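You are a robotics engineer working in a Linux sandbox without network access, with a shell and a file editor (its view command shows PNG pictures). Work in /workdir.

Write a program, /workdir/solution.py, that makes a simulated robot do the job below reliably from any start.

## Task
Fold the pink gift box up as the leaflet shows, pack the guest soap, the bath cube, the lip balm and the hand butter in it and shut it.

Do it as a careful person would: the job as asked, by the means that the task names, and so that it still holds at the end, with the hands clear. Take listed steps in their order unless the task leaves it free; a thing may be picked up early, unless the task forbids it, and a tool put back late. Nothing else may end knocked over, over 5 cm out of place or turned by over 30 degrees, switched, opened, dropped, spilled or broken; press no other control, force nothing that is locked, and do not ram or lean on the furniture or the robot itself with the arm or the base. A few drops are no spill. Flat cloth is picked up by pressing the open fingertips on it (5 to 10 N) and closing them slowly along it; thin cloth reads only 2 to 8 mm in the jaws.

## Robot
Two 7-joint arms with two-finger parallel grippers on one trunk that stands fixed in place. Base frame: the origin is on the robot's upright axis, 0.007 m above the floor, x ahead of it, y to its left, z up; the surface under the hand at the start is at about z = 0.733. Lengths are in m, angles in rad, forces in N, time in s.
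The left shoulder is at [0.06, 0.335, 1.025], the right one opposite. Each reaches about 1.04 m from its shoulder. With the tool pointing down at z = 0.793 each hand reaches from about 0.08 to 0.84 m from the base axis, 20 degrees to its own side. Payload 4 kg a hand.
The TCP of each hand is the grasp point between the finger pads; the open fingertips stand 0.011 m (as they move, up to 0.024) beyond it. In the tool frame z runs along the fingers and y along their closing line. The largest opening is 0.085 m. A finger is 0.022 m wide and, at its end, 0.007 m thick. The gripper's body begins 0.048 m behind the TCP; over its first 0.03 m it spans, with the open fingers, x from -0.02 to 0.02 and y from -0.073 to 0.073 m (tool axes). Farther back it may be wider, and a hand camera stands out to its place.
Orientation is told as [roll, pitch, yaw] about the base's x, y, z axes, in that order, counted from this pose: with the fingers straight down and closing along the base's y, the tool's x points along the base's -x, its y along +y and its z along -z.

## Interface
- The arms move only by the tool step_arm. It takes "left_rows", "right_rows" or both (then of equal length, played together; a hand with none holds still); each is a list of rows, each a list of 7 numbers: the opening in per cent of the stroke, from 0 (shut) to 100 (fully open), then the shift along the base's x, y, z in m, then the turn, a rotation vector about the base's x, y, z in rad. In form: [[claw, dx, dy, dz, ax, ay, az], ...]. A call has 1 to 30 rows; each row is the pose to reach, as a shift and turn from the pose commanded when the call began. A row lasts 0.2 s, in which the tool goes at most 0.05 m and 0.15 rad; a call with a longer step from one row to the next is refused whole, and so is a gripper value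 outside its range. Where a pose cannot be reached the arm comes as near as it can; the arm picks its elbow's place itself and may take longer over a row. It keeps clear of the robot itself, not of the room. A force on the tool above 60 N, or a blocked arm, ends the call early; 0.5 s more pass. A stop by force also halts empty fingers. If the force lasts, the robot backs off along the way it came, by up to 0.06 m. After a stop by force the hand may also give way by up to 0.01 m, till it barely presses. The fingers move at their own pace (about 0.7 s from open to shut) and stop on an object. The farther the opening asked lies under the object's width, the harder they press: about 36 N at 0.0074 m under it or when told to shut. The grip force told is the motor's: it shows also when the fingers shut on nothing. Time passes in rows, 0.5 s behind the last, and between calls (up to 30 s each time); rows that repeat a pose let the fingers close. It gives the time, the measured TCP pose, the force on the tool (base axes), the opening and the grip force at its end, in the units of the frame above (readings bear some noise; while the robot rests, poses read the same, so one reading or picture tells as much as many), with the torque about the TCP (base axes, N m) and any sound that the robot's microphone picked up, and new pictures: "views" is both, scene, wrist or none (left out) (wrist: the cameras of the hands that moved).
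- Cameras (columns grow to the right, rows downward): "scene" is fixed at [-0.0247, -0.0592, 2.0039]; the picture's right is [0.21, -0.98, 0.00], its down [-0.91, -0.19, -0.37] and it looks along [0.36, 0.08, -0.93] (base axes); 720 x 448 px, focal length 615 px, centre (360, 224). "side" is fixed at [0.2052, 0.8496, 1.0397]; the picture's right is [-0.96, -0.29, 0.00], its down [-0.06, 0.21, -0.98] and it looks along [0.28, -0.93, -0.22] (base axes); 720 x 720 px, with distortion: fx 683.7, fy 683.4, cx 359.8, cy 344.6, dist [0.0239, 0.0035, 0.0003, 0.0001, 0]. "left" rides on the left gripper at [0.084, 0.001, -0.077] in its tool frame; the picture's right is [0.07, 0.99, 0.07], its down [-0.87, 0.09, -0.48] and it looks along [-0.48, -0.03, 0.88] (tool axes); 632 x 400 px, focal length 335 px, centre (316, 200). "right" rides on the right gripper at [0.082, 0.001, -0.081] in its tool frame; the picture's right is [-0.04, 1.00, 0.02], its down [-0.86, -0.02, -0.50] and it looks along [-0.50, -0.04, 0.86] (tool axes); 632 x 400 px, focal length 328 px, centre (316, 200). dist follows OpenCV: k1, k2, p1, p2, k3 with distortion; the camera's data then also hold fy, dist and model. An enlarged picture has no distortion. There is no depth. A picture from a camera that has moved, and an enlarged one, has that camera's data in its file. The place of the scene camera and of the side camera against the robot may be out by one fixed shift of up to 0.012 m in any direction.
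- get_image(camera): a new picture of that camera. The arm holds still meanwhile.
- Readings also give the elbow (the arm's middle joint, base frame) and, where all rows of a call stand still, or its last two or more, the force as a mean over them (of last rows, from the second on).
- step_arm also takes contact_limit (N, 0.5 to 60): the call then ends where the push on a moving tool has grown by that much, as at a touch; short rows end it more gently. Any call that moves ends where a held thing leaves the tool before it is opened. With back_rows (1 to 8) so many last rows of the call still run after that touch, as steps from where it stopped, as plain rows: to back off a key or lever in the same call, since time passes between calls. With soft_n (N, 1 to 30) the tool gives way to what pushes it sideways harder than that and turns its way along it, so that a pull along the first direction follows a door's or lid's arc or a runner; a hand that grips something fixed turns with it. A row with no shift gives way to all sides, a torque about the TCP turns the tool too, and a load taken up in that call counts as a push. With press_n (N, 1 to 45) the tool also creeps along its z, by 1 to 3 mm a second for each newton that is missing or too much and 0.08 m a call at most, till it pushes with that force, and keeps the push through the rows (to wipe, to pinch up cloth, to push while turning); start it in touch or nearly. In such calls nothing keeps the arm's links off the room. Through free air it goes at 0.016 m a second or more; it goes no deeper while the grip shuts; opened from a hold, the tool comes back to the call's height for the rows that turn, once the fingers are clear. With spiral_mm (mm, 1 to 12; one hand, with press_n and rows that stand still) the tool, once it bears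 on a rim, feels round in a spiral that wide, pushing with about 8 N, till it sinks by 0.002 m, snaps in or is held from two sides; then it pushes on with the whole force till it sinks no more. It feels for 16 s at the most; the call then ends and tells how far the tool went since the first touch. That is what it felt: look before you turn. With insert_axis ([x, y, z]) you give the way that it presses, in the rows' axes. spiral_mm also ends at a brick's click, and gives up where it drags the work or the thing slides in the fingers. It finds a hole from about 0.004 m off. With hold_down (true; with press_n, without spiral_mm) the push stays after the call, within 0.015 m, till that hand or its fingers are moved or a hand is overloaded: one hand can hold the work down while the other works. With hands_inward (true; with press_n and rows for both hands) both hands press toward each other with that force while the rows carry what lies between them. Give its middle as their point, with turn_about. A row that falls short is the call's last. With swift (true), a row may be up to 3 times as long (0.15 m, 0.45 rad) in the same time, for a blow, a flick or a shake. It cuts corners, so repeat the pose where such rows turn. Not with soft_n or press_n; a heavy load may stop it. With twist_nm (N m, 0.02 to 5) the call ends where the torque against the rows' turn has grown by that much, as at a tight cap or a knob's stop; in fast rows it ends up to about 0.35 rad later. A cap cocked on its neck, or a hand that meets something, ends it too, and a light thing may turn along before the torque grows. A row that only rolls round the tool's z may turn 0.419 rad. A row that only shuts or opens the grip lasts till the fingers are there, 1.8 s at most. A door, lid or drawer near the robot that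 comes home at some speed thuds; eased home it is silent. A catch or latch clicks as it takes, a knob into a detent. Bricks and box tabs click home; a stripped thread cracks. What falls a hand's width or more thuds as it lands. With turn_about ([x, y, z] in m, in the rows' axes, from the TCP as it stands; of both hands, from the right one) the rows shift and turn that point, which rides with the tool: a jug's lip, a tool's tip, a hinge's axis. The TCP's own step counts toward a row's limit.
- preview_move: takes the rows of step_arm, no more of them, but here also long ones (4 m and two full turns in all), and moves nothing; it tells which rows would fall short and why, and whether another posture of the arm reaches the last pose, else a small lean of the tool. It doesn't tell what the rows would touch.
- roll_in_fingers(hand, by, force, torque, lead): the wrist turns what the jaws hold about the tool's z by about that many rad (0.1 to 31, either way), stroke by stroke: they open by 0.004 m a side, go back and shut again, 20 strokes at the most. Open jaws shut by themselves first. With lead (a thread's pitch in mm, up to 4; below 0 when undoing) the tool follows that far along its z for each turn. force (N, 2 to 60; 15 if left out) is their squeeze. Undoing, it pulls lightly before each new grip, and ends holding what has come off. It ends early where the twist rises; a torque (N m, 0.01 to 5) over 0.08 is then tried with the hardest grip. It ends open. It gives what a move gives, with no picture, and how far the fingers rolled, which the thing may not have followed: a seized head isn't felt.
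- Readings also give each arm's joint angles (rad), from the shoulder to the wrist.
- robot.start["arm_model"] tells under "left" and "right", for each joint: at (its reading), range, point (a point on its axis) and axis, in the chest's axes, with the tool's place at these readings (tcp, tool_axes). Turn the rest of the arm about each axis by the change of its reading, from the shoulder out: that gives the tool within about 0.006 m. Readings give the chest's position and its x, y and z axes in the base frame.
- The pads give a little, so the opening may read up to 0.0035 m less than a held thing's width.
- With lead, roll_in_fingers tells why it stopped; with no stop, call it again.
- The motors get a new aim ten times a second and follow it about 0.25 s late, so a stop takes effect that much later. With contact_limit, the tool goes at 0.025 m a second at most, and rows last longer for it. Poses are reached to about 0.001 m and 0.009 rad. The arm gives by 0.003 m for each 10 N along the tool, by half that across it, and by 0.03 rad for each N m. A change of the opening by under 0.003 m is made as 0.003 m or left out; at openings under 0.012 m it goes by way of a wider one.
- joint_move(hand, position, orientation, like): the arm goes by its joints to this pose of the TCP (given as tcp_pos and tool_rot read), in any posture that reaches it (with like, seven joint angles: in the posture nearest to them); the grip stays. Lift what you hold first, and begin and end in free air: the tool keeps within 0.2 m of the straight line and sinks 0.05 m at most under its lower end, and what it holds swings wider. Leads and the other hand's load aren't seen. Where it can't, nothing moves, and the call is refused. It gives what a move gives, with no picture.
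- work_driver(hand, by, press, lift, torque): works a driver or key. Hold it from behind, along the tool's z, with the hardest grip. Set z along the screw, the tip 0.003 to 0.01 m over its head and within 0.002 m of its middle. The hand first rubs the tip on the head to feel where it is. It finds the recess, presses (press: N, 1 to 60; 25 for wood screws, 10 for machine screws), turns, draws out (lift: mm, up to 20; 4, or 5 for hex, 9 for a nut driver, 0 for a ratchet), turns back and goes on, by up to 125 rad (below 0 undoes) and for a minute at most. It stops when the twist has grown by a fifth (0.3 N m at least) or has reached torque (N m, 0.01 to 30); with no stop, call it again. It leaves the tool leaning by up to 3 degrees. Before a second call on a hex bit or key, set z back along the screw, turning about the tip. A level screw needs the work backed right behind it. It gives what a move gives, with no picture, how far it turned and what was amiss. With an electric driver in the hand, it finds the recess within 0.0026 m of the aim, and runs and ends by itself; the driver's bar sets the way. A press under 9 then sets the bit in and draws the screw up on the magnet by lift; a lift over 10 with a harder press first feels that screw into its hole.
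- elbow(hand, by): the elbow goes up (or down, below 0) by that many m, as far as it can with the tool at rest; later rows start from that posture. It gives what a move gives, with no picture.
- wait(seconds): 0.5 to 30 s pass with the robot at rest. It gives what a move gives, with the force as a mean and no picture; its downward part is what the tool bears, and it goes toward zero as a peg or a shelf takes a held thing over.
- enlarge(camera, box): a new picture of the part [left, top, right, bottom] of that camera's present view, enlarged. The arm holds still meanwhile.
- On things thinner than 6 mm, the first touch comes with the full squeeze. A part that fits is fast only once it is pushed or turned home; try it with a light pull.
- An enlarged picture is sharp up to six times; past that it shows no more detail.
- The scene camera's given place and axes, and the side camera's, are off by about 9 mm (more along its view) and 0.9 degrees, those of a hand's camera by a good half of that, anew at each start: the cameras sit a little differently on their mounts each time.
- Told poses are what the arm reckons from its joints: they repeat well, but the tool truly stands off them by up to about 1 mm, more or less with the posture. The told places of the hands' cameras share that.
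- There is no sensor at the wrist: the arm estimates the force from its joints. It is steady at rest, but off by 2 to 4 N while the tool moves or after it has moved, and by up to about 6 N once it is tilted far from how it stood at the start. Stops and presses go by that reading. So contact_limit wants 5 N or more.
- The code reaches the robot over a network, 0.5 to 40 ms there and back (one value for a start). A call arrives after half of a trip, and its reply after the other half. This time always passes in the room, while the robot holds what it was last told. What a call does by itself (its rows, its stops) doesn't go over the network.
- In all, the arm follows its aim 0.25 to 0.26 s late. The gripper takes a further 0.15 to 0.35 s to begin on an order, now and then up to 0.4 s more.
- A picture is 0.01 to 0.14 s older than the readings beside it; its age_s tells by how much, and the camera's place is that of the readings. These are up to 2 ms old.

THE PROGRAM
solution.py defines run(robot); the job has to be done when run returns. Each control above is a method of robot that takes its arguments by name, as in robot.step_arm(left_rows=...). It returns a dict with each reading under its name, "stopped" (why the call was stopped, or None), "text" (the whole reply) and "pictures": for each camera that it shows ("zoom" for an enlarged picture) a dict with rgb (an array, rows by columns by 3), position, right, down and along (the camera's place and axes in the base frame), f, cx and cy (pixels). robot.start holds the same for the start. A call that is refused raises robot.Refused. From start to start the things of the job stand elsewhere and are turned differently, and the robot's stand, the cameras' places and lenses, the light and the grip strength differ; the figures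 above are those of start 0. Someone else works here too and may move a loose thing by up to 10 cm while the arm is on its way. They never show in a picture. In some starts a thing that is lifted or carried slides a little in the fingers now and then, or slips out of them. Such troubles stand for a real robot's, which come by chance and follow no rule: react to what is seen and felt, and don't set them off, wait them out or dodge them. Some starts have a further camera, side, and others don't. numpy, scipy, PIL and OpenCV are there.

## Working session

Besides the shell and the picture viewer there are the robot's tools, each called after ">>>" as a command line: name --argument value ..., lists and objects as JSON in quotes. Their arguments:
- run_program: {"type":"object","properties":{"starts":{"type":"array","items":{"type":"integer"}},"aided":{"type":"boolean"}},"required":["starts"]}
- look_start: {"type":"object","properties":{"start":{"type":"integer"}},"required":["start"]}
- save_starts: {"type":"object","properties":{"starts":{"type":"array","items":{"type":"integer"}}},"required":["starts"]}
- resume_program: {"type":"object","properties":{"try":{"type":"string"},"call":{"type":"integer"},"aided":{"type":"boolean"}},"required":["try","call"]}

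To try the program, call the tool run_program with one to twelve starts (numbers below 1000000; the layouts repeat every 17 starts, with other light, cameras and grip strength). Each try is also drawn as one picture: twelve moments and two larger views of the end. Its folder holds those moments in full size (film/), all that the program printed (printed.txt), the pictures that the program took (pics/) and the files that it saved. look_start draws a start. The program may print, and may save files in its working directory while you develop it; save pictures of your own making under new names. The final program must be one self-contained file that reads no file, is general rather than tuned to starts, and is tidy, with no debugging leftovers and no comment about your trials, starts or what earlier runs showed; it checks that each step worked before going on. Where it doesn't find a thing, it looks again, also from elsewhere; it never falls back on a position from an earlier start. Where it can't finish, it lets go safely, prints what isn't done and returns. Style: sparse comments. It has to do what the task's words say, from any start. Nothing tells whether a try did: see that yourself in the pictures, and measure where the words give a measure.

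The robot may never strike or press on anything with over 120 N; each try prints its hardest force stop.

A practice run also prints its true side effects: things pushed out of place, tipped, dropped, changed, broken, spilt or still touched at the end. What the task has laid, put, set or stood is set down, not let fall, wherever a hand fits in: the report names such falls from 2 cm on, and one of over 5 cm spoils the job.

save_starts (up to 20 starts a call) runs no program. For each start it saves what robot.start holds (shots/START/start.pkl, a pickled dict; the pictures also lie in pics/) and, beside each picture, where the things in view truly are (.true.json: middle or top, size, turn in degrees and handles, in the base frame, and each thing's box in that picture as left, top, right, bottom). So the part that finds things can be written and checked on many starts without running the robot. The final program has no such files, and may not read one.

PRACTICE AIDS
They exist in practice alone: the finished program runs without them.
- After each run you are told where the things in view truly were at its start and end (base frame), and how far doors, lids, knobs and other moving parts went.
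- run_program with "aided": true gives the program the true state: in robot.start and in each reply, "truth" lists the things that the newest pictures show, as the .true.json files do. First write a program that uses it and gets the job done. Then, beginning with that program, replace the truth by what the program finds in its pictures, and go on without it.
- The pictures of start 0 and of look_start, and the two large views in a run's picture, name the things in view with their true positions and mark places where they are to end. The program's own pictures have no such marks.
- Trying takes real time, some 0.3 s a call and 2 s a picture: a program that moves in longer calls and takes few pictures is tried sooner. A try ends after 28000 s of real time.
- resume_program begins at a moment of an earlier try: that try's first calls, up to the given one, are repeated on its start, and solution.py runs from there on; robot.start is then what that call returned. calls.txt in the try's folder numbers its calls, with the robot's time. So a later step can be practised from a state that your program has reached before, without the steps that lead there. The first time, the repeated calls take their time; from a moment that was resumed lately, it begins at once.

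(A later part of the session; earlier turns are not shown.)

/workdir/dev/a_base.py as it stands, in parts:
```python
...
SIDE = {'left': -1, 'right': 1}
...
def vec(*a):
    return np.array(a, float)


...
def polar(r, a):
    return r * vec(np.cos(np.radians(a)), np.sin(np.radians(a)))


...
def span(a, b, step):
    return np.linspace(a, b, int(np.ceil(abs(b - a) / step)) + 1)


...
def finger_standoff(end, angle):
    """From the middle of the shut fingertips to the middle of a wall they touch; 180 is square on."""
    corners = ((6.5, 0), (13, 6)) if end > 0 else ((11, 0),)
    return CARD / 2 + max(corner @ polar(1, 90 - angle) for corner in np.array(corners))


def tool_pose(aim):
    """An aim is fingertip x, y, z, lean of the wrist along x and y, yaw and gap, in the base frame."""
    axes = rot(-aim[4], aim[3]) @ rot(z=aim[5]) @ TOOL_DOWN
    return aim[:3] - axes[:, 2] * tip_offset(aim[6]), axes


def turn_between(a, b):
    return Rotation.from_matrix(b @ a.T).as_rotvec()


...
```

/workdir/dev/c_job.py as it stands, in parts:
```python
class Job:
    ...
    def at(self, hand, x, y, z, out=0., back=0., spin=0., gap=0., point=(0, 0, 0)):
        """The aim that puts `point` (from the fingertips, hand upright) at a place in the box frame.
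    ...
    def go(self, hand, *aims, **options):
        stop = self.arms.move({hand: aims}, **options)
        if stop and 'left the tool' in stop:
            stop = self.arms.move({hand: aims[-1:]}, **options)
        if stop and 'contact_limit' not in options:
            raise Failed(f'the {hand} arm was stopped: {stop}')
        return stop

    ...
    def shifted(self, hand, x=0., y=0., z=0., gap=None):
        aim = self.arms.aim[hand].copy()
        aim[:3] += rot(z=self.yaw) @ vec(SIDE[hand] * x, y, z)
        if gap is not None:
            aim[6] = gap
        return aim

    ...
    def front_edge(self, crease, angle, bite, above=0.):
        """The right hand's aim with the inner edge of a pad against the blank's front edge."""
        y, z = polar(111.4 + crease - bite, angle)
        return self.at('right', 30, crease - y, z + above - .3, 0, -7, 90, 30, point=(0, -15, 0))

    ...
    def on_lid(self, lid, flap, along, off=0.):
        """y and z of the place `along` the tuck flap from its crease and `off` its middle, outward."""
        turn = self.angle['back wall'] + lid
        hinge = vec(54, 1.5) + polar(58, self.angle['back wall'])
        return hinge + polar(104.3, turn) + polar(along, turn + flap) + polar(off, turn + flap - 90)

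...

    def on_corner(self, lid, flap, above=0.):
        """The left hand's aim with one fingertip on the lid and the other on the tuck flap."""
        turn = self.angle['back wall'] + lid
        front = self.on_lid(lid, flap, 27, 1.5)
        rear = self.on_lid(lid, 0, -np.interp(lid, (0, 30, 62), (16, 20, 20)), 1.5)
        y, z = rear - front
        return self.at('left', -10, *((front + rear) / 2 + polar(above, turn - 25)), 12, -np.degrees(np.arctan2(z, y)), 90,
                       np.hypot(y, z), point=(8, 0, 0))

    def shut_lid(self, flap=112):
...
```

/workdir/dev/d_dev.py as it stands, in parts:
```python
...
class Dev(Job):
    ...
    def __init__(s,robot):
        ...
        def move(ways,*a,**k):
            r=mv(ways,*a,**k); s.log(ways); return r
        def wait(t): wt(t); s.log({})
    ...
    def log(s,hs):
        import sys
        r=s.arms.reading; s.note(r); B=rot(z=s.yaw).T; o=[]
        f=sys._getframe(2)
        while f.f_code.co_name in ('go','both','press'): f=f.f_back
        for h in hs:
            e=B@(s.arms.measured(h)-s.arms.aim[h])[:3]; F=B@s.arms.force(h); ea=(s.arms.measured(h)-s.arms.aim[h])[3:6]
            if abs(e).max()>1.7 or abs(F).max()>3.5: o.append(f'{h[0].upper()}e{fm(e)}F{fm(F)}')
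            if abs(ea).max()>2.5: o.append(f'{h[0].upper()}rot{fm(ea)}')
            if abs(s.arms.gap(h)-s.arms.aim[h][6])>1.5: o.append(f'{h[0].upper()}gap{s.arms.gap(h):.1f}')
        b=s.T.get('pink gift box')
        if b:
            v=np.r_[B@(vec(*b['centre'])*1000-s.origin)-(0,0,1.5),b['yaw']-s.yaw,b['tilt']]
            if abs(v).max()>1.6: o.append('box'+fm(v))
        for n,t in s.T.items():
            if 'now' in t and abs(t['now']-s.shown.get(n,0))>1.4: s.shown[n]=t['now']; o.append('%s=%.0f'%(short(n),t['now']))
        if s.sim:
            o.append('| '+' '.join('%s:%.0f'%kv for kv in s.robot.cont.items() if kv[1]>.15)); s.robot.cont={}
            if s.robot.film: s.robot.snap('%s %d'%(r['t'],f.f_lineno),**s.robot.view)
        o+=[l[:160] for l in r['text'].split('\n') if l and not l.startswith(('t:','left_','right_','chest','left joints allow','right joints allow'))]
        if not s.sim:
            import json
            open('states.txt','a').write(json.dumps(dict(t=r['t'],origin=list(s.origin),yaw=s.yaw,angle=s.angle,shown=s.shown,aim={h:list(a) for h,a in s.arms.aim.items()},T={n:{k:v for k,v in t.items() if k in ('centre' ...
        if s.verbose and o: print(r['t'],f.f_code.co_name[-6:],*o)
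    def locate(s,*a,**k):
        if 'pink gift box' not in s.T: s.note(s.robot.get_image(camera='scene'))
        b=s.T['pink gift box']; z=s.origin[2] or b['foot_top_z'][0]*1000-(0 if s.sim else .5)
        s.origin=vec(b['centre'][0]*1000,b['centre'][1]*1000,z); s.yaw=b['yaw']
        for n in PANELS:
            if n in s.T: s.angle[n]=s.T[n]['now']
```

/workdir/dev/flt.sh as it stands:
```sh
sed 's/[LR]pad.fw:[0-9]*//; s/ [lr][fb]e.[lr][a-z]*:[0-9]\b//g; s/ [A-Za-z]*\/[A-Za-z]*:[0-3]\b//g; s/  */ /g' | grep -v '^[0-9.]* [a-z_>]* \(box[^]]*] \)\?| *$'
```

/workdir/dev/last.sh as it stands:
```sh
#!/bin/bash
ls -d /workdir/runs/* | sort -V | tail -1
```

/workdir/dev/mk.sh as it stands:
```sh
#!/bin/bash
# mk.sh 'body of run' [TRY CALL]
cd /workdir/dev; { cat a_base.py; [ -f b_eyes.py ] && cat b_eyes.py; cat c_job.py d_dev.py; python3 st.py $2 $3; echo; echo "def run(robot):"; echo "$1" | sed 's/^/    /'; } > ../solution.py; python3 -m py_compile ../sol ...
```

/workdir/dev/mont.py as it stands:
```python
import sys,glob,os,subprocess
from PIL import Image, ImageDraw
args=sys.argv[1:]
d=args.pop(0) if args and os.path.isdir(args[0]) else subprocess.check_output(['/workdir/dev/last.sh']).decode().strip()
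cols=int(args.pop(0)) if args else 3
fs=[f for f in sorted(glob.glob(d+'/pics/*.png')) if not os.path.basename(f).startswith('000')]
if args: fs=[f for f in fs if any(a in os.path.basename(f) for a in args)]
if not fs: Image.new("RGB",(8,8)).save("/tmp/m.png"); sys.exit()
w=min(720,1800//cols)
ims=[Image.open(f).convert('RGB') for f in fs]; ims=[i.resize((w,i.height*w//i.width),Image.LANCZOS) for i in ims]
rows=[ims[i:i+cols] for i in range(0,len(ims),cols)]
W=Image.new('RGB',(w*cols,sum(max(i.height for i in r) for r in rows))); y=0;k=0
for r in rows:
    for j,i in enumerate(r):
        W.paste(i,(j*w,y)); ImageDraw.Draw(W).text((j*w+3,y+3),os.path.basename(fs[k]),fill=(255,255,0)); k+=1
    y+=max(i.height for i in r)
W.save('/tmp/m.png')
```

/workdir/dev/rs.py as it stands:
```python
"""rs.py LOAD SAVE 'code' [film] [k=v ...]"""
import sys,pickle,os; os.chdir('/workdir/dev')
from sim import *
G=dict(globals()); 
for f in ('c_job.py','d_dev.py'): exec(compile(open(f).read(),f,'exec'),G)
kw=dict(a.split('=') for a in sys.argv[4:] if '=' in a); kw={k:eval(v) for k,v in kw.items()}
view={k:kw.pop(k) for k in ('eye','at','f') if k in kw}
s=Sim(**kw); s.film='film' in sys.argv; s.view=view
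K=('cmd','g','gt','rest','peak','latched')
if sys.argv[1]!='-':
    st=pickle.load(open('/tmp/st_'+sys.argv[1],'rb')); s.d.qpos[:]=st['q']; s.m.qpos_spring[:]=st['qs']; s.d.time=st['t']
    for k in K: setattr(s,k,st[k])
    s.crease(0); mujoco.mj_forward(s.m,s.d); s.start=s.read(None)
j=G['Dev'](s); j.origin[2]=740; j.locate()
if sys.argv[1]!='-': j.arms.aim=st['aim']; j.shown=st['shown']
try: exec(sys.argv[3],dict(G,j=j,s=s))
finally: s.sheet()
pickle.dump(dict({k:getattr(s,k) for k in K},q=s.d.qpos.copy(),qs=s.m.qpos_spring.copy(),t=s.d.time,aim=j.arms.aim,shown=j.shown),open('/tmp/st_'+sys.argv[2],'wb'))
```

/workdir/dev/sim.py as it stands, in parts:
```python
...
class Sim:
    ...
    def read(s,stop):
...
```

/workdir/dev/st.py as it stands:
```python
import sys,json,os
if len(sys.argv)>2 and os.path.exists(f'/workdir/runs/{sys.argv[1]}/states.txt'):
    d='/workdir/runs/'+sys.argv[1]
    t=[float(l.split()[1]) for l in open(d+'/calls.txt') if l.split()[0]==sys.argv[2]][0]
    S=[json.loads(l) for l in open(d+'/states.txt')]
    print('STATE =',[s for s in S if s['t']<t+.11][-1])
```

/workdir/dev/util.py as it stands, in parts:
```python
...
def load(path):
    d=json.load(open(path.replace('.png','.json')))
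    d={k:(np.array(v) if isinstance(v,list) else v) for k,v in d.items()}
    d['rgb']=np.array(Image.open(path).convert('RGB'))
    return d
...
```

>>> resume_program --try "032_start0" --call 177 --aided true

```text
start 0: the program crashed; ended at 392 s after 10 calls; force stops 0; side effects: gift box lid is still touched; gift box flap is still touched; gift box right roll is still touched; picture: runs/034_start0/film.png
truly, at the start (base frame, m): pink gift box middle [0.401, 0.168, 0.735], turned -143.0 degrees; guest soap middle [0.443, -0.129, 0.747], turned 4.0 degrees; pink gift box inside top [0.404, 0.165, 0.736], turned -143.0 degrees; bath cube middle [0.348, -0.189, 0.749], turned -96.0 degrees; lip balm middle [0.353, -0.122, 0.747], turned -90.0 degrees; hand butter middle [0.437, -0.191, 0.748], turned -90.0 degrees; pink gift box back wall middle [0.452, 0.102, 0.735], turned to -0.0 degrees (shut 90.0, open 0.0); gift tray middle [0.395, -0.156, 0.739], turned -90.0 degrees; pink gift box lid middle [0.502, 0.037, 0.735], turned to -0.0 degrees (shut 90.0, open 0.0); pink gift box left back ear middle [0.539, 0.171, 0.735], turned to 0.0 degrees (shut 90.0, open 0.0); pink gift box right back ear middle [0.363, 0.035, 0.735], turned to 0.0 degrees (shut 90.0, open 0.0); pink gift box left outer wall middle [0.497, 0.241, 0.735], turned to -0.0 degrees (shut 90.0, open 0.0); pink gift box right outer wall middle [0.306, 0.095, 0.735], turned to -0.0 degrees (shut 90.0, open 0.0); pink gift box left lid wing middle [0.582, 0.098, 0.735], turned to 0.0 degrees (shut 90.0, open 0.0); pink gift box front wall middle [0.351, 0.233, 0.735], turned to 0.0 degrees (shut 90.0, open 0.0); pink gift box tuck flap middle [0.549, -0.024,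 0.735], turned to -0.0 degrees (shut 90.0, open 0.0)
truly, at the end (base frame, m): pink gift box middle [0.386, 0.192, 0.735], turned -93.0 degrees; guest soap middle [0.443, -0.129, 0.747], turned 4.0 degrees; bath cube middle [0.348, -0.189, 0.749], turned -96.0 degrees; lip balm middle [0.353, -0.122, 0.747], turned -90.0 degrees; hand butter middle [0.437, -0.191, 0.748], turned -90.0 degrees; pink gift box tuck flap middle [0.359, 0.193, 0.847], turned to 116.5 degrees (shut 90.0, open 0.0); pink gift box right wall top middle [0.381, 0.104, 0.793], turned to 91.6 degrees (shut 90.0, open 0.0); pink gift box right lid wing middle [0.383, 0.112, 0.818], turned to 88.4 degrees (shut 90.0, open 0.0); pink gift box right outer wall middle [0.381, 0.101, 0.764], turned to 89.5 degrees (shut 90.0, open 0.0); pink gift box right inner wall middle [0.381, 0.108, 0.764], turned to 87.7 degrees (shut 90.0, open 0.0); pink gift box lid middle [0.404, 0.191, 0.832], turned to 40.3 degrees (shut 90.0, open 0.0); pink gift box left lid wing middle [0.392, 0.271, 0.818], turned to 90.7 degrees (shut 90.0, open 0.0); pink gift box front wall middle [0.332, 0.195, 0.764], turned to 89.9 degrees (shut 90.0, open 0.0); pink gift box left wall top middle [0.391, 0.279, 0.793], turned to 92.2 degrees (shut 90.0, open 0.0); pink gift box back wall middle [0.439, 0.189, 0.764], turned to 91.3 degrees (shut 90.0, open 0.0); pink gift box left inner wall middle [0.39, 0.276, 0.764], turned to 87.1 degrees (shut 90.0, open 0.0)
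truly, parts that move: pink gift box back wall turns from 90 (shut) to 0 (open) degrees: -0 at the start, -0 to 91.3 on the way, 91.3 at the end; pink gift box lid turns from 90 (shut) to 0 (open) degrees: -0 at the start, -1.2 to 40.3 on the way, 40.3 at the end; pink gift box left back ear turns from 90 (shut) to 0 (open) degrees: 0 at the start, 0 to 89.5 on the way, 89.5 at the end; pink gift box right back ear turns from 90 (shut) to 0 (open) degrees: 0 at the start, 0 to 0 on the way, 0 at the end; pink gift box left outer wall turns from 90 (shut) to 0 (open) degrees: -0 at the start, -0 to 89.5 on the way, 89.5 at the end; pink gift box right outer wall turns from 90 (shut) to 0 (open) degrees: -0 at the start, -0 to 90.4 on the way, 89.5 at the end; pink gift box left lid wing turns from 90 (shut) to 0 (open) degrees: 0 at the start, 0 to 90.8 on the way, 90.7 at the end; pink gift box front wall turns from 90 (shut) to 0 (open) degrees: 0 at the start, 0 to 89.9 on the way, 89.9 at the end
380.8 run Re[0 0 13]F[3 -1 22]
386.3 ut_lid Le[0 1 1]F[-4 -0 1]
388.0 ut_lid Le[0 -0 2]F[-1 1 4] bw=91 l=16 tf=105
390.2 ut_lid Le[-0 2 1]F[-0 2 2] Lgap22.9 box[-1 -2 1 1 0] l=37 tf=127
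391.4 ut_lid box[-1 -2 1 1 0] l=39 tf=117 left hand out of reach, approached as far as the arm can: row 2 (row 2: joint 4 at its end (1 is at the shoulder); short by 0.003 m and 0.017 rad) stopped in row 2 (left hand): the held thing left the tool; the commanded pose is now the measured one
392.1 ut_lid left hand out of reach, approached as far as the arm can: row 1 (row 1: joint 4 at its end (1 is at the shoulder); short by 0.007 m and 0.052 rad)
Traceback (most recent call last):
  File "solution.py", line 517, in run
    j.shut_lid()
    ~~~~~~~~~~^^
  File "solution.py", line 452, in shut_lid
    self.go('left', self.on_corner(lid - 10, min(flap, 75 + lid)), self.on_corner(lid, min(flap, 85 + lid)), step=8)
    ~~~~~~~^^^^^^^^^^^^^^^^^^^^^^^^^^^^^^^^^^^^^^^^^^^^^^^^^^^^^^^^^^^^^^^^^^^^^^^^^^^^^^^^^^^^^^^^^^^^^^^^^^^^^^^^^
  File "solution.py", line 178, in go
    raise Failed(f'the {hand} arm was stopped: {stop}')
<run_path>.Failed: the left arm was stopped: out of reach
```

```bash
cd /workdir/dev && python3 - <<'E'
import pickle
d=pickle.load(open('../shots/0/start.pkl','rb')); m=d['arm_model']['right']
print(m.keys() if isinstance(m,dict) else type(m))
for q in m['joints']: print(q)
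print(m['tcp'])
E
```

```text
dict_keys(['at', 'range', 'point', 'axis', 'slides', 'tcp', 'tool_axes'])Traceback (most recent call last):
  File "<stdin>", line 4, in <module>
KeyError: 'joints'
```

```bash
cd /workdir/dev && python3 - <<'E'
import pickle
d=pickle.load(open('../shots/0/start.pkl','rb')); m=d['arm_model']['right']
for k in ('range','point'): print(k,m[k])
print([pickle.load(open(f'../shots/{i}/start.pkl','rb'))['chest position'] for i in range(0,17,4)])
E
```

```text
range [[-3.05433, 3.05433], [-2.19911, 2.19911], [-3.05433, 3.05433], [0.03491, 2.53073], [-3.05433, 3.05433], [-2.04204, 2.04204], [-3.05433, 3.05433]]
point [[0.06, -0.33, -0.1284], [0.0585, -0.3352, 0.0], [0.1641, -0.373, 0.178], [0.2683, -0.4002, 0.3589], [0.4253, -0.2643, 0.3396], [0.5066, -0.1975, 0.3283], [0.5065, -0.1972, 0.1609]]
[[-0.0, 0.0001, 1.0249], [-0.0001, -0.0001, 1.0249], [0.0001, -0.0001, 1.0247], [0.0001, -0.0, 1.0248], [-0.0001, 0.0, 1.0246]]
```

```bash
cd /workdir/dev && python3 - <<'E'
s=open('a_base.py').read()
s=s.replace("def turn_between(",'''def reach_margin(hand, aim):
    """Roughly how many mm the arm has to spare at this aim, before its elbow or wrist is at an end."""
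    place, axes = tool_pose(aim)
    line = place - 309.5 * axes[:, 2] - (60, -335 * SIDE[hand], 1025)
    length = np.linalg.norm(line)
    line /= length
    up = vec(0, 0, 1) - line[2] * line
    bend = np.arccos(np.clip((length ** 2 + 314.4 ** 2 - 420.8 ** 2) / (2 * length * 314.4), -1, 1))
    forearm = np.cos(bend) * line - np.sin(bend) * up / np.linalg.norm(up)
    return min(length - 245, 730 - length, 4 * (117 - np.degrees(np.arccos(forearm @ axes[:, 2]))))


def turn_between(''')
open('a_base.py','w').write(s)
s=open('c_job.py').read()
i=s.index("    def on_corner(")
s=s[:i]+s[i:].replace("'left'","'right'").replace("left hand","right hand")
s=s.replace("polar(above, turn - 25)), 12,","polar(above, turn - 25)), np.interp(lid, (0, 40), (28, 12)),")
s=s.replace("self.at('right', 130, 40, 230, 25, 15, 90, 50), self.on_corner(-2, 70, 40)","self.at('right', 130, 40, 230, 35, 10, 90, 50), self.on_corner(-2, 60, 35)")
open('c_job.py','w').write(s)
s=open('d_dev.py').read()
s=s.replace("            r=mv(ways,*a,**k); s.log(ways); return r","""            if s.sim:
                import sys
                f=sys._getframe(1)
                while f.f_code.co_name in ('go','both','press'): f=f.f_back
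                for h,w in ways.items():
                    for q in np.reshape(w,(-1,7)): s.rec.append((f.f_code.co_name,h,q-np.r_[s.origin,0,0,0,0]))
                    m=min(reach_margin(h,q+(-14,41,-7,0,0,0,0)) for q in np.reshape(w,(-1,7)))
                    if m<10 and s.verbose: print('REACH',h,round(m))
            r=mv(ways,*a,**k); s.log(ways); return r""").replace("s.T={};","s.T={}; s.rec=[];")
open('d_dev.py','w').write(s)
E
cat > /tmp/t2.py <<'E'
j.go("left",j.shifted("left",z=30)); j.go("left",j.at("left",110,-15,85,80,0,90,point=(11,0,0)),j.at("left",88.5,-15,68,80,0,90,point=(11,0,0)))
j.go("left",j.at("left",88.5,-15,49,80,0,90,point=(11,0,0)),step=4); j.locate()
j.shut_lid()
E
python3 rs.py f g "$(cat /tmp/t2.py)" | grep REACH;  ./mk.sh "j=Dev(robot)
$(cat /tmp/t2.py)
j.arms.wait(10); robot.get_image(camera='right'); robot.get_image(camera='left')" 032_start0 177
```

```text
REACH right 8
```

>>> resume_program --try "032_start0" --call 177 --aided true

```text
start 0: the program crashed; ended at 382 s after 4 calls; force stops 0; side effects: gift box left roll is still touched; picture: runs/035_start0/film.png
truly, at the start (base frame, m): pink gift box middle [0.401, 0.168, 0.735], turned -143.0 degrees; guest soap middle [0.443, -0.129, 0.747], turned 4.0 degrees; pink gift box inside top [0.404, 0.165, 0.736], turned -143.0 degrees; bath cube middle [0.348, -0.189, 0.749], turned -96.0 degrees; lip balm middle [0.353, -0.122, 0.747], turned -90.0 degrees; hand butter middle [0.437, -0.191, 0.748], turned -90.0 degrees; pink gift box back wall middle [0.452, 0.102, 0.735], turned to -0.0 degrees (shut 90.0, open 0.0); gift tray middle [0.395, -0.156, 0.739], turned -90.0 degrees; pink gift box lid middle [0.502, 0.037, 0.735], turned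 to -0.0 degrees (shut 90.0, open 0.0); pink gift box left back ear middle [0.539, 0.171, 0.735], turned to 0.0 degrees (shut 90.0, open 0.0); pink gift box right back ear middle [0.363, 0.035, 0.735], turned to 0.0 degrees (shut 90.0, open 0.0); pink gift box left outer wall middle [0.497, 0.241, 0.735], turned to -0.0 degrees (shut 90.0, open 0.0); pink gift box right outer wall middle [0.306, 0.095, 0.735], turned to -0.0 degrees (shut 90.0, open 0.0); pink gift box left lid wing middle [0.582, 0.098, 0.735], turned to 0.0 degrees (shut 90.0, open 0.0); pink gift box front wall middle [0.351, 0.233, 0.735], turned to 0.0 degrees (shut 90.0, open 0.0); pink gift box tuck flap middle [0.549, -0.024, 0.735], turned to -0.0 degrees (shut 90.0, open 0.0)
truly, at the end (base frame, m): pink gift box middle [0.387, 0.191, 0.735], turned -94.0 degrees; guest soap middle [0.443, -0.129, 0.747], turned 4.0 degrees; pink gift box inside top [0.391, 0.191, 0.736], turned -94.0 degrees; bath cube middle [0.348, -0.189, 0.749], turned -96.0 degrees; lip balm middle [0.353, -0.122, 0.747], turned -90.0 degrees; hand butter middle [0.437, -0.191, 0.748], turned -90.0 degrees; pink gift box left wall top middle [0.393, 0.278, 0.793], turned to 92.2 degrees (shut 90.0, open 0.0); pink gift box left outer wall middle [0.393, 0.282, 0.764], turned to 90.4 degrees (shut 90.0, open 0.0); pink gift box left inner wall middle [0.392, 0.274, 0.764], turned to 87.1 degrees (shut 90.0, open 0.0); pink gift box tuck flap middle [0.421, 0.189, 0.906], turned to 71.1 degrees (shut 90.0, open 0.0); pink gift box left lid wing middle [0.427, 0.268, 0.846], turned to 90.8 degrees (shut 90.0, open 0.0); pink gift box lid middle [0.443, 0.187, 0.845], turned to -1.2 degrees (shut 90.0, open 0.0); pink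 gift box front wall middle [0.333, 0.195, 0.764], turned to 89.9 degrees (shut 90.0, open 0.0); pink gift box right lid wing middle [0.416, 0.109, 0.847], turned to 88.4 degrees (shut 90.0, open 0.0); pink gift box back wall middle [0.441, 0.188, 0.764], turned to 89.4 degrees (shut 90.0, open 0.0); pink gift box right wall top middle [0.381, 0.104, 0.793], turned to 91.6 degrees (shut 90.0, open 0.0)
truly, parts that move: pink gift box back wall turns from 90 (shut) to 0 (open) degrees: -0 at the start, -0 to 89.4 on the way, 89.4 at the end; pink gift box lid turns from 90 (shut) to 0 (open) degrees: -0 at the start, -1.2 to -0 on the way, -1.2 at the end; pink gift box left back ear turns from 90 (shut) to 0 (open) degrees: 0 at the start, 0 to 90 on the way, 90 at the end; pink gift box right back ear turns from 90 (shut) to 0 (open) degrees: 0 at the start, 0 to 0 on the way, 0 at the end; pink gift box left outer wall turns from 90 (shut) to 0 (open) degrees: -0 at the start, -0 to 90.4 on the way, 90.4 at the end; pink gift box right outer wall turns from 90 (shut) to 0 (open) degrees: -0 at the start, -0 to -0 on the way, -0 at the end; pink gift box left lid wing turns from 90 (shut) to 0 (open) degrees: 0 at the start, 0 to 90.8 on the way, 90.8 at the end; pink gift box front wall turns from 90 (shut) to 0 (open) degrees: 0 at the start, 0 to 89.9 on the way, 89.9 at the end
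378.5 run Le[1 0 12]F[0 3 25]
381.8 ut_lid right hand out of reach, approached as far as the arm can: row 10 (row 10: joint 4 at its end (1 is at the shoulder); short by 0.011 m and 0.052 rad)
Traceback (most recent call last):
  File "solution.py", line 536, in run
    j.shut_lid()
    ~~~~~~~~~~^^
  File "solution.py", line 461, in shut_lid
    self.go('right', self.at('right', 130, 40, 230, 35, 10, 90, 50), self.on_corner(-2, 60, 35))
    ~~~~~~~^^^^^^^^^^^^^^^^^^^^^^^^^^^^^^^^^^^^^^^^^^^^^^^^^^^^^^^^^^^^^^^^^^^^^^^^^^^^^^^^^^^^^
  File "solution.py", line 190, in go
    raise Failed(f'the {hand} arm was stopped: {stop}')
<run_path>.Failed: the right arm was stopped: out of reach
```

```bash
cd /workdir/dev && python3 - <<'E'
s=open('c_job.py').read()
i=s.index("        self.go('right', self.at('right', 130, 40, 230, 35"); k=s.index("        self.go('right', *[self.on_corner(a, flap) for a in span(56, 71, 3)])")
s=s[:i]+'''        def behind(lid):
            off = finger_standoff(1, self.angle['back wall'] + lid + 8)
            return self.at('right', 10, *self.on_lid(lid, 0, -20, off), 28, 8, 90, point=(11, 0, 0))

        self.go('right', self.at('right', 150, 20, 190, 35, 0, 90), self.at('right', 130, 100, 180, 35, 5, 90), behind(-12))
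        self.go('right', *[behind(a) for a in (*span(-12, 54, 10), *span(46, 14, 8))], step=15)
        self.go('right', self.on_corner(30, 45, 30), hold=2)
        self.go('right', self.on_corner(31, 70), self.on_corner(45, 90), self.on_corner(56, flap), step=5)
'''+s[k:]
s=s.replace("np.interp(lid, (0, 40), (28, 12))","12").replace("-np.interp(lid, (0, 30, 62), (16, 20, 20))","-22")
open('c_job.py','w').write(s)
E
python3 - <<'E'
import sys,json; sys.path.insert(0,'/workdir/dev')
from a_base import *
S=[json.loads(l) for l in open('/workdir/runs/035_start0/states.txt')]; print(reach_margin('right',vec(*S[-1]['aim']['right'])))
S=[json.loads(l) for l in open('/workdir/runs/034_start0/states.txt')]; print(reach_margin('left',vec(*S[-1]['aim']['left'])))
E
sed -i 's/m<10 and/m<25 and/' d_dev.py; python3 rs.py f g "$(cat /tmp/t2.py)" | sh flt.sh | sed 's/Lpad.lwt:..//' | sed -n 4,13p;  ./mk.sh "j=Dev(robot)
$(cat /tmp/t2.py)
j.arms.wait(10); robot.get_image(camera='right'); robot.get_image(camera='left')" 032_start0 177
```

```text
-6.563629200965465
3.230088059222396
274.6 ut_lid box[0 -2 0 0 0] fw=89 bw=89 | 
278.7 ut_lid box[1 -7 0 -2 0] bw=91 l=22 | 
280.4 ut_lid box[1 -8 0 -2 0] | 
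284.5 ut_lid Re[1 -3 1]F[1 -3 3] box[1 -6 0 -2 0] bw=84 l=60 tf=109 |  Rpad/tf:5
286.2 ut_lid Re[1 -2 1]F[1 -3 2] box[1 -6 0 -1 0] l=75 | Rpad/tf:4  Rpad/l:4
288.1 ut_lid box[1 -7 0 -1 0] fw=83 bw=91 tf=97 |  Rpad/l:4
289.0 ut_lid box[1 -8 0 -1 0] l=79 tf=96 | Rpad/l:4 
290.1 ut_lid box[1 -8 0 -1 0] l=84 tf=93 | 
291.0 ut_lid box[1 -8 0 -1 0] l=88 tf=91 | 
292.1 ut_lid Re[-1 -0 2]F[-1 -0 4] box[0 -9 0 -1 0] l=91 tf=88 | Rpad/l:7 
```

>>> resume_program --try "032_start0" --call 177 --aided true

```text
start 0: the program ran to its end; ended at 430 s after 22 calls; force stops 0; side effects: gift box left roll is still touched; picture: runs/036_start0/film.png
truly, at the start (base frame, m): pink gift box middle [0.401, 0.168, 0.735], turned -143.0 degrees; guest soap middle [0.443, -0.129, 0.747], turned 4.0 degrees; pink gift box inside top [0.404, 0.165, 0.736], turned -143.0 degrees; bath cube middle [0.348, -0.189, 0.749], turned -96.0 degrees; lip balm middle [0.353, -0.122, 0.747], turned -90.0 degrees; hand butter middle [0.437, -0.191, 0.748], turned -90.0 degrees; pink gift box back wall middle [0.452, 0.102, 0.735], turned to -0.0 degrees (shut 90.0, open 0.0); gift tray middle [0.395, -0.156, 0.739], turned -90.0 degrees; pink gift box lid middle [0.502, 0.037, 0.735], turned to -0.0 degrees (shut 90.0, open 0.0); pink gift box left back ear middle [0.539, 0.171, 0.735], turned to 0.0 degrees (shut 90.0, open 0.0); pink gift box right back ear middle [0.363, 0.035, 0.735], turned to 0.0 degrees (shut 90.0, open 0.0); pink gift box left outer wall middle [0.497, 0.241, 0.735], turned to -0.0 degrees (shut 90.0, open 0.0); pink gift box right outer wall middle [0.306, 0.095, 0.735], turned to -0.0 degrees (shut 90.0, open 0.0); pink gift box left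 lid wing middle [0.582, 0.098, 0.735], turned to 0.0 degrees (shut 90.0, open 0.0); pink gift box front wall middle [0.351, 0.233, 0.735], turned to 0.0 degrees (shut 90.0, open 0.0); pink gift box tuck flap middle [0.549, -0.024, 0.735], turned to -0.0 degrees (shut 90.0, open 0.0)
truly, at the end (base frame, m): pink gift box middle [0.386, 0.191, 0.735], turned -94.0 degrees; guest soap middle [0.443, -0.129, 0.747], turned 4.0 degrees; bath cube middle [0.348, -0.189, 0.749], turned -96.0 degrees; lip balm middle [0.353, -0.122, 0.747], turned -90.0 degrees; hand butter middle [0.437, -0.191, 0.748], turned -90.0 degrees; pink gift box left wall top middle [0.392, 0.278, 0.793], turned to 92.2 degrees (shut 90.0, open 0.0); pink gift box left outer wall middle [0.393, 0.281, 0.764], turned to 90.4 degrees (shut 90.0, open 0.0); pink gift box left lid wing middle [0.393, 0.27, 0.77], turned to 90.7 degrees (shut 90.0, open 0.0); pink gift box left inner wall middle [0.392, 0.274, 0.764], turned to 87.0 degrees (shut 90.0, open 0.0); pink gift box lid middle [0.387, 0.191, 0.791], turned to 91.1 degrees (shut 90.0, open 0.0); pink gift box tuck flap middle [0.335, 0.195, 0.763], turned to 88.5 degrees (shut 90.0, open 0.0); pink gift box front wall middle [0.332, 0.195, 0.764], turned to 89.3 degrees (shut 90.0, open 0.0); pink gift box back wall middle [0.44, 0.187, 0.764], turned to 91.1 degrees (shut 90.0, open 0.0); pink gift box right wall top middle [0.38, 0.104, 0.793], turned to 91.6 degrees (shut 90.0, open 0.0); pink gift box right lid wing middle [0.381, 0.111, 0.77], turned to 88.9 degrees (shut 90.0, open 0.0); pink gift box right inner wall middle [0.38, 0.107, 0.764], turned to 87.7 degrees (shut 90.0, open 0.0)
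truly, parts that move: pink gift box back wall turns from 90 (shut) to 0 (open) degrees: -0 at the start, -0 to 91.1 on the way, 91.1 at the end; pink gift box lid turns from 90 (shut) to 0 (open) degrees: -0 at the start, -1.2 to 91.4 on the way, 91.1 at the end; pink gift box left back ear turns from 90 (shut) to 0 (open) degrees: 0 at the start, 0 to 90 on the way, 90 at the end; pink gift box right back ear turns from 90 (shut) to 0 (open) degrees: 0 at the start, 0 to 0 on the way, 0 at the end; pink gift box left outer wall turns from 90 (shut) to 0 (open) degrees: -0 at the start, -0 to 90.4 on the way, 90.4 at the end; pink gift box right outer wall turns from 90 (shut) to 0 (open) degrees: -0 at the start, -0 to -0 on the way, -0 at the end; pink gift box left lid wing turns from 90 (shut) to 0 (open) degrees: 0 at the start, 0 to 90.8 on the way, 90.7 at the end; pink gift box front wall turns from 90 (shut) to 0 (open) degrees: 0 at the start, 0 to 89.9 on the way, 89.3 at the end
378.5 run Le[1 0 12]F[0 3 25]
386.9 ut_lid l=21
392.8 ut_lid Re[0 -1 2]F[3 -2 3] l=53 tf=111
394.9 ut_lid Re[0 -1 1]F[4 -3 2] l=68
397.0 ut_lid Re[1 2 2]F[2 -1 3] l=76 tf=101
397.9 ut_lid l=82 tf=97
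399.0 ut_lid l=85 tf=94
399.9 ut_lid l=89 tf=91
401.0 ut_lid Re[-0 1 3]F[1 -2 7] l=91 tf=88
```

```bash
cd /workdir; python3 dev/mont.py 3; cp -r dev /tmp/dev_backup1
```

```text
(no output)
```

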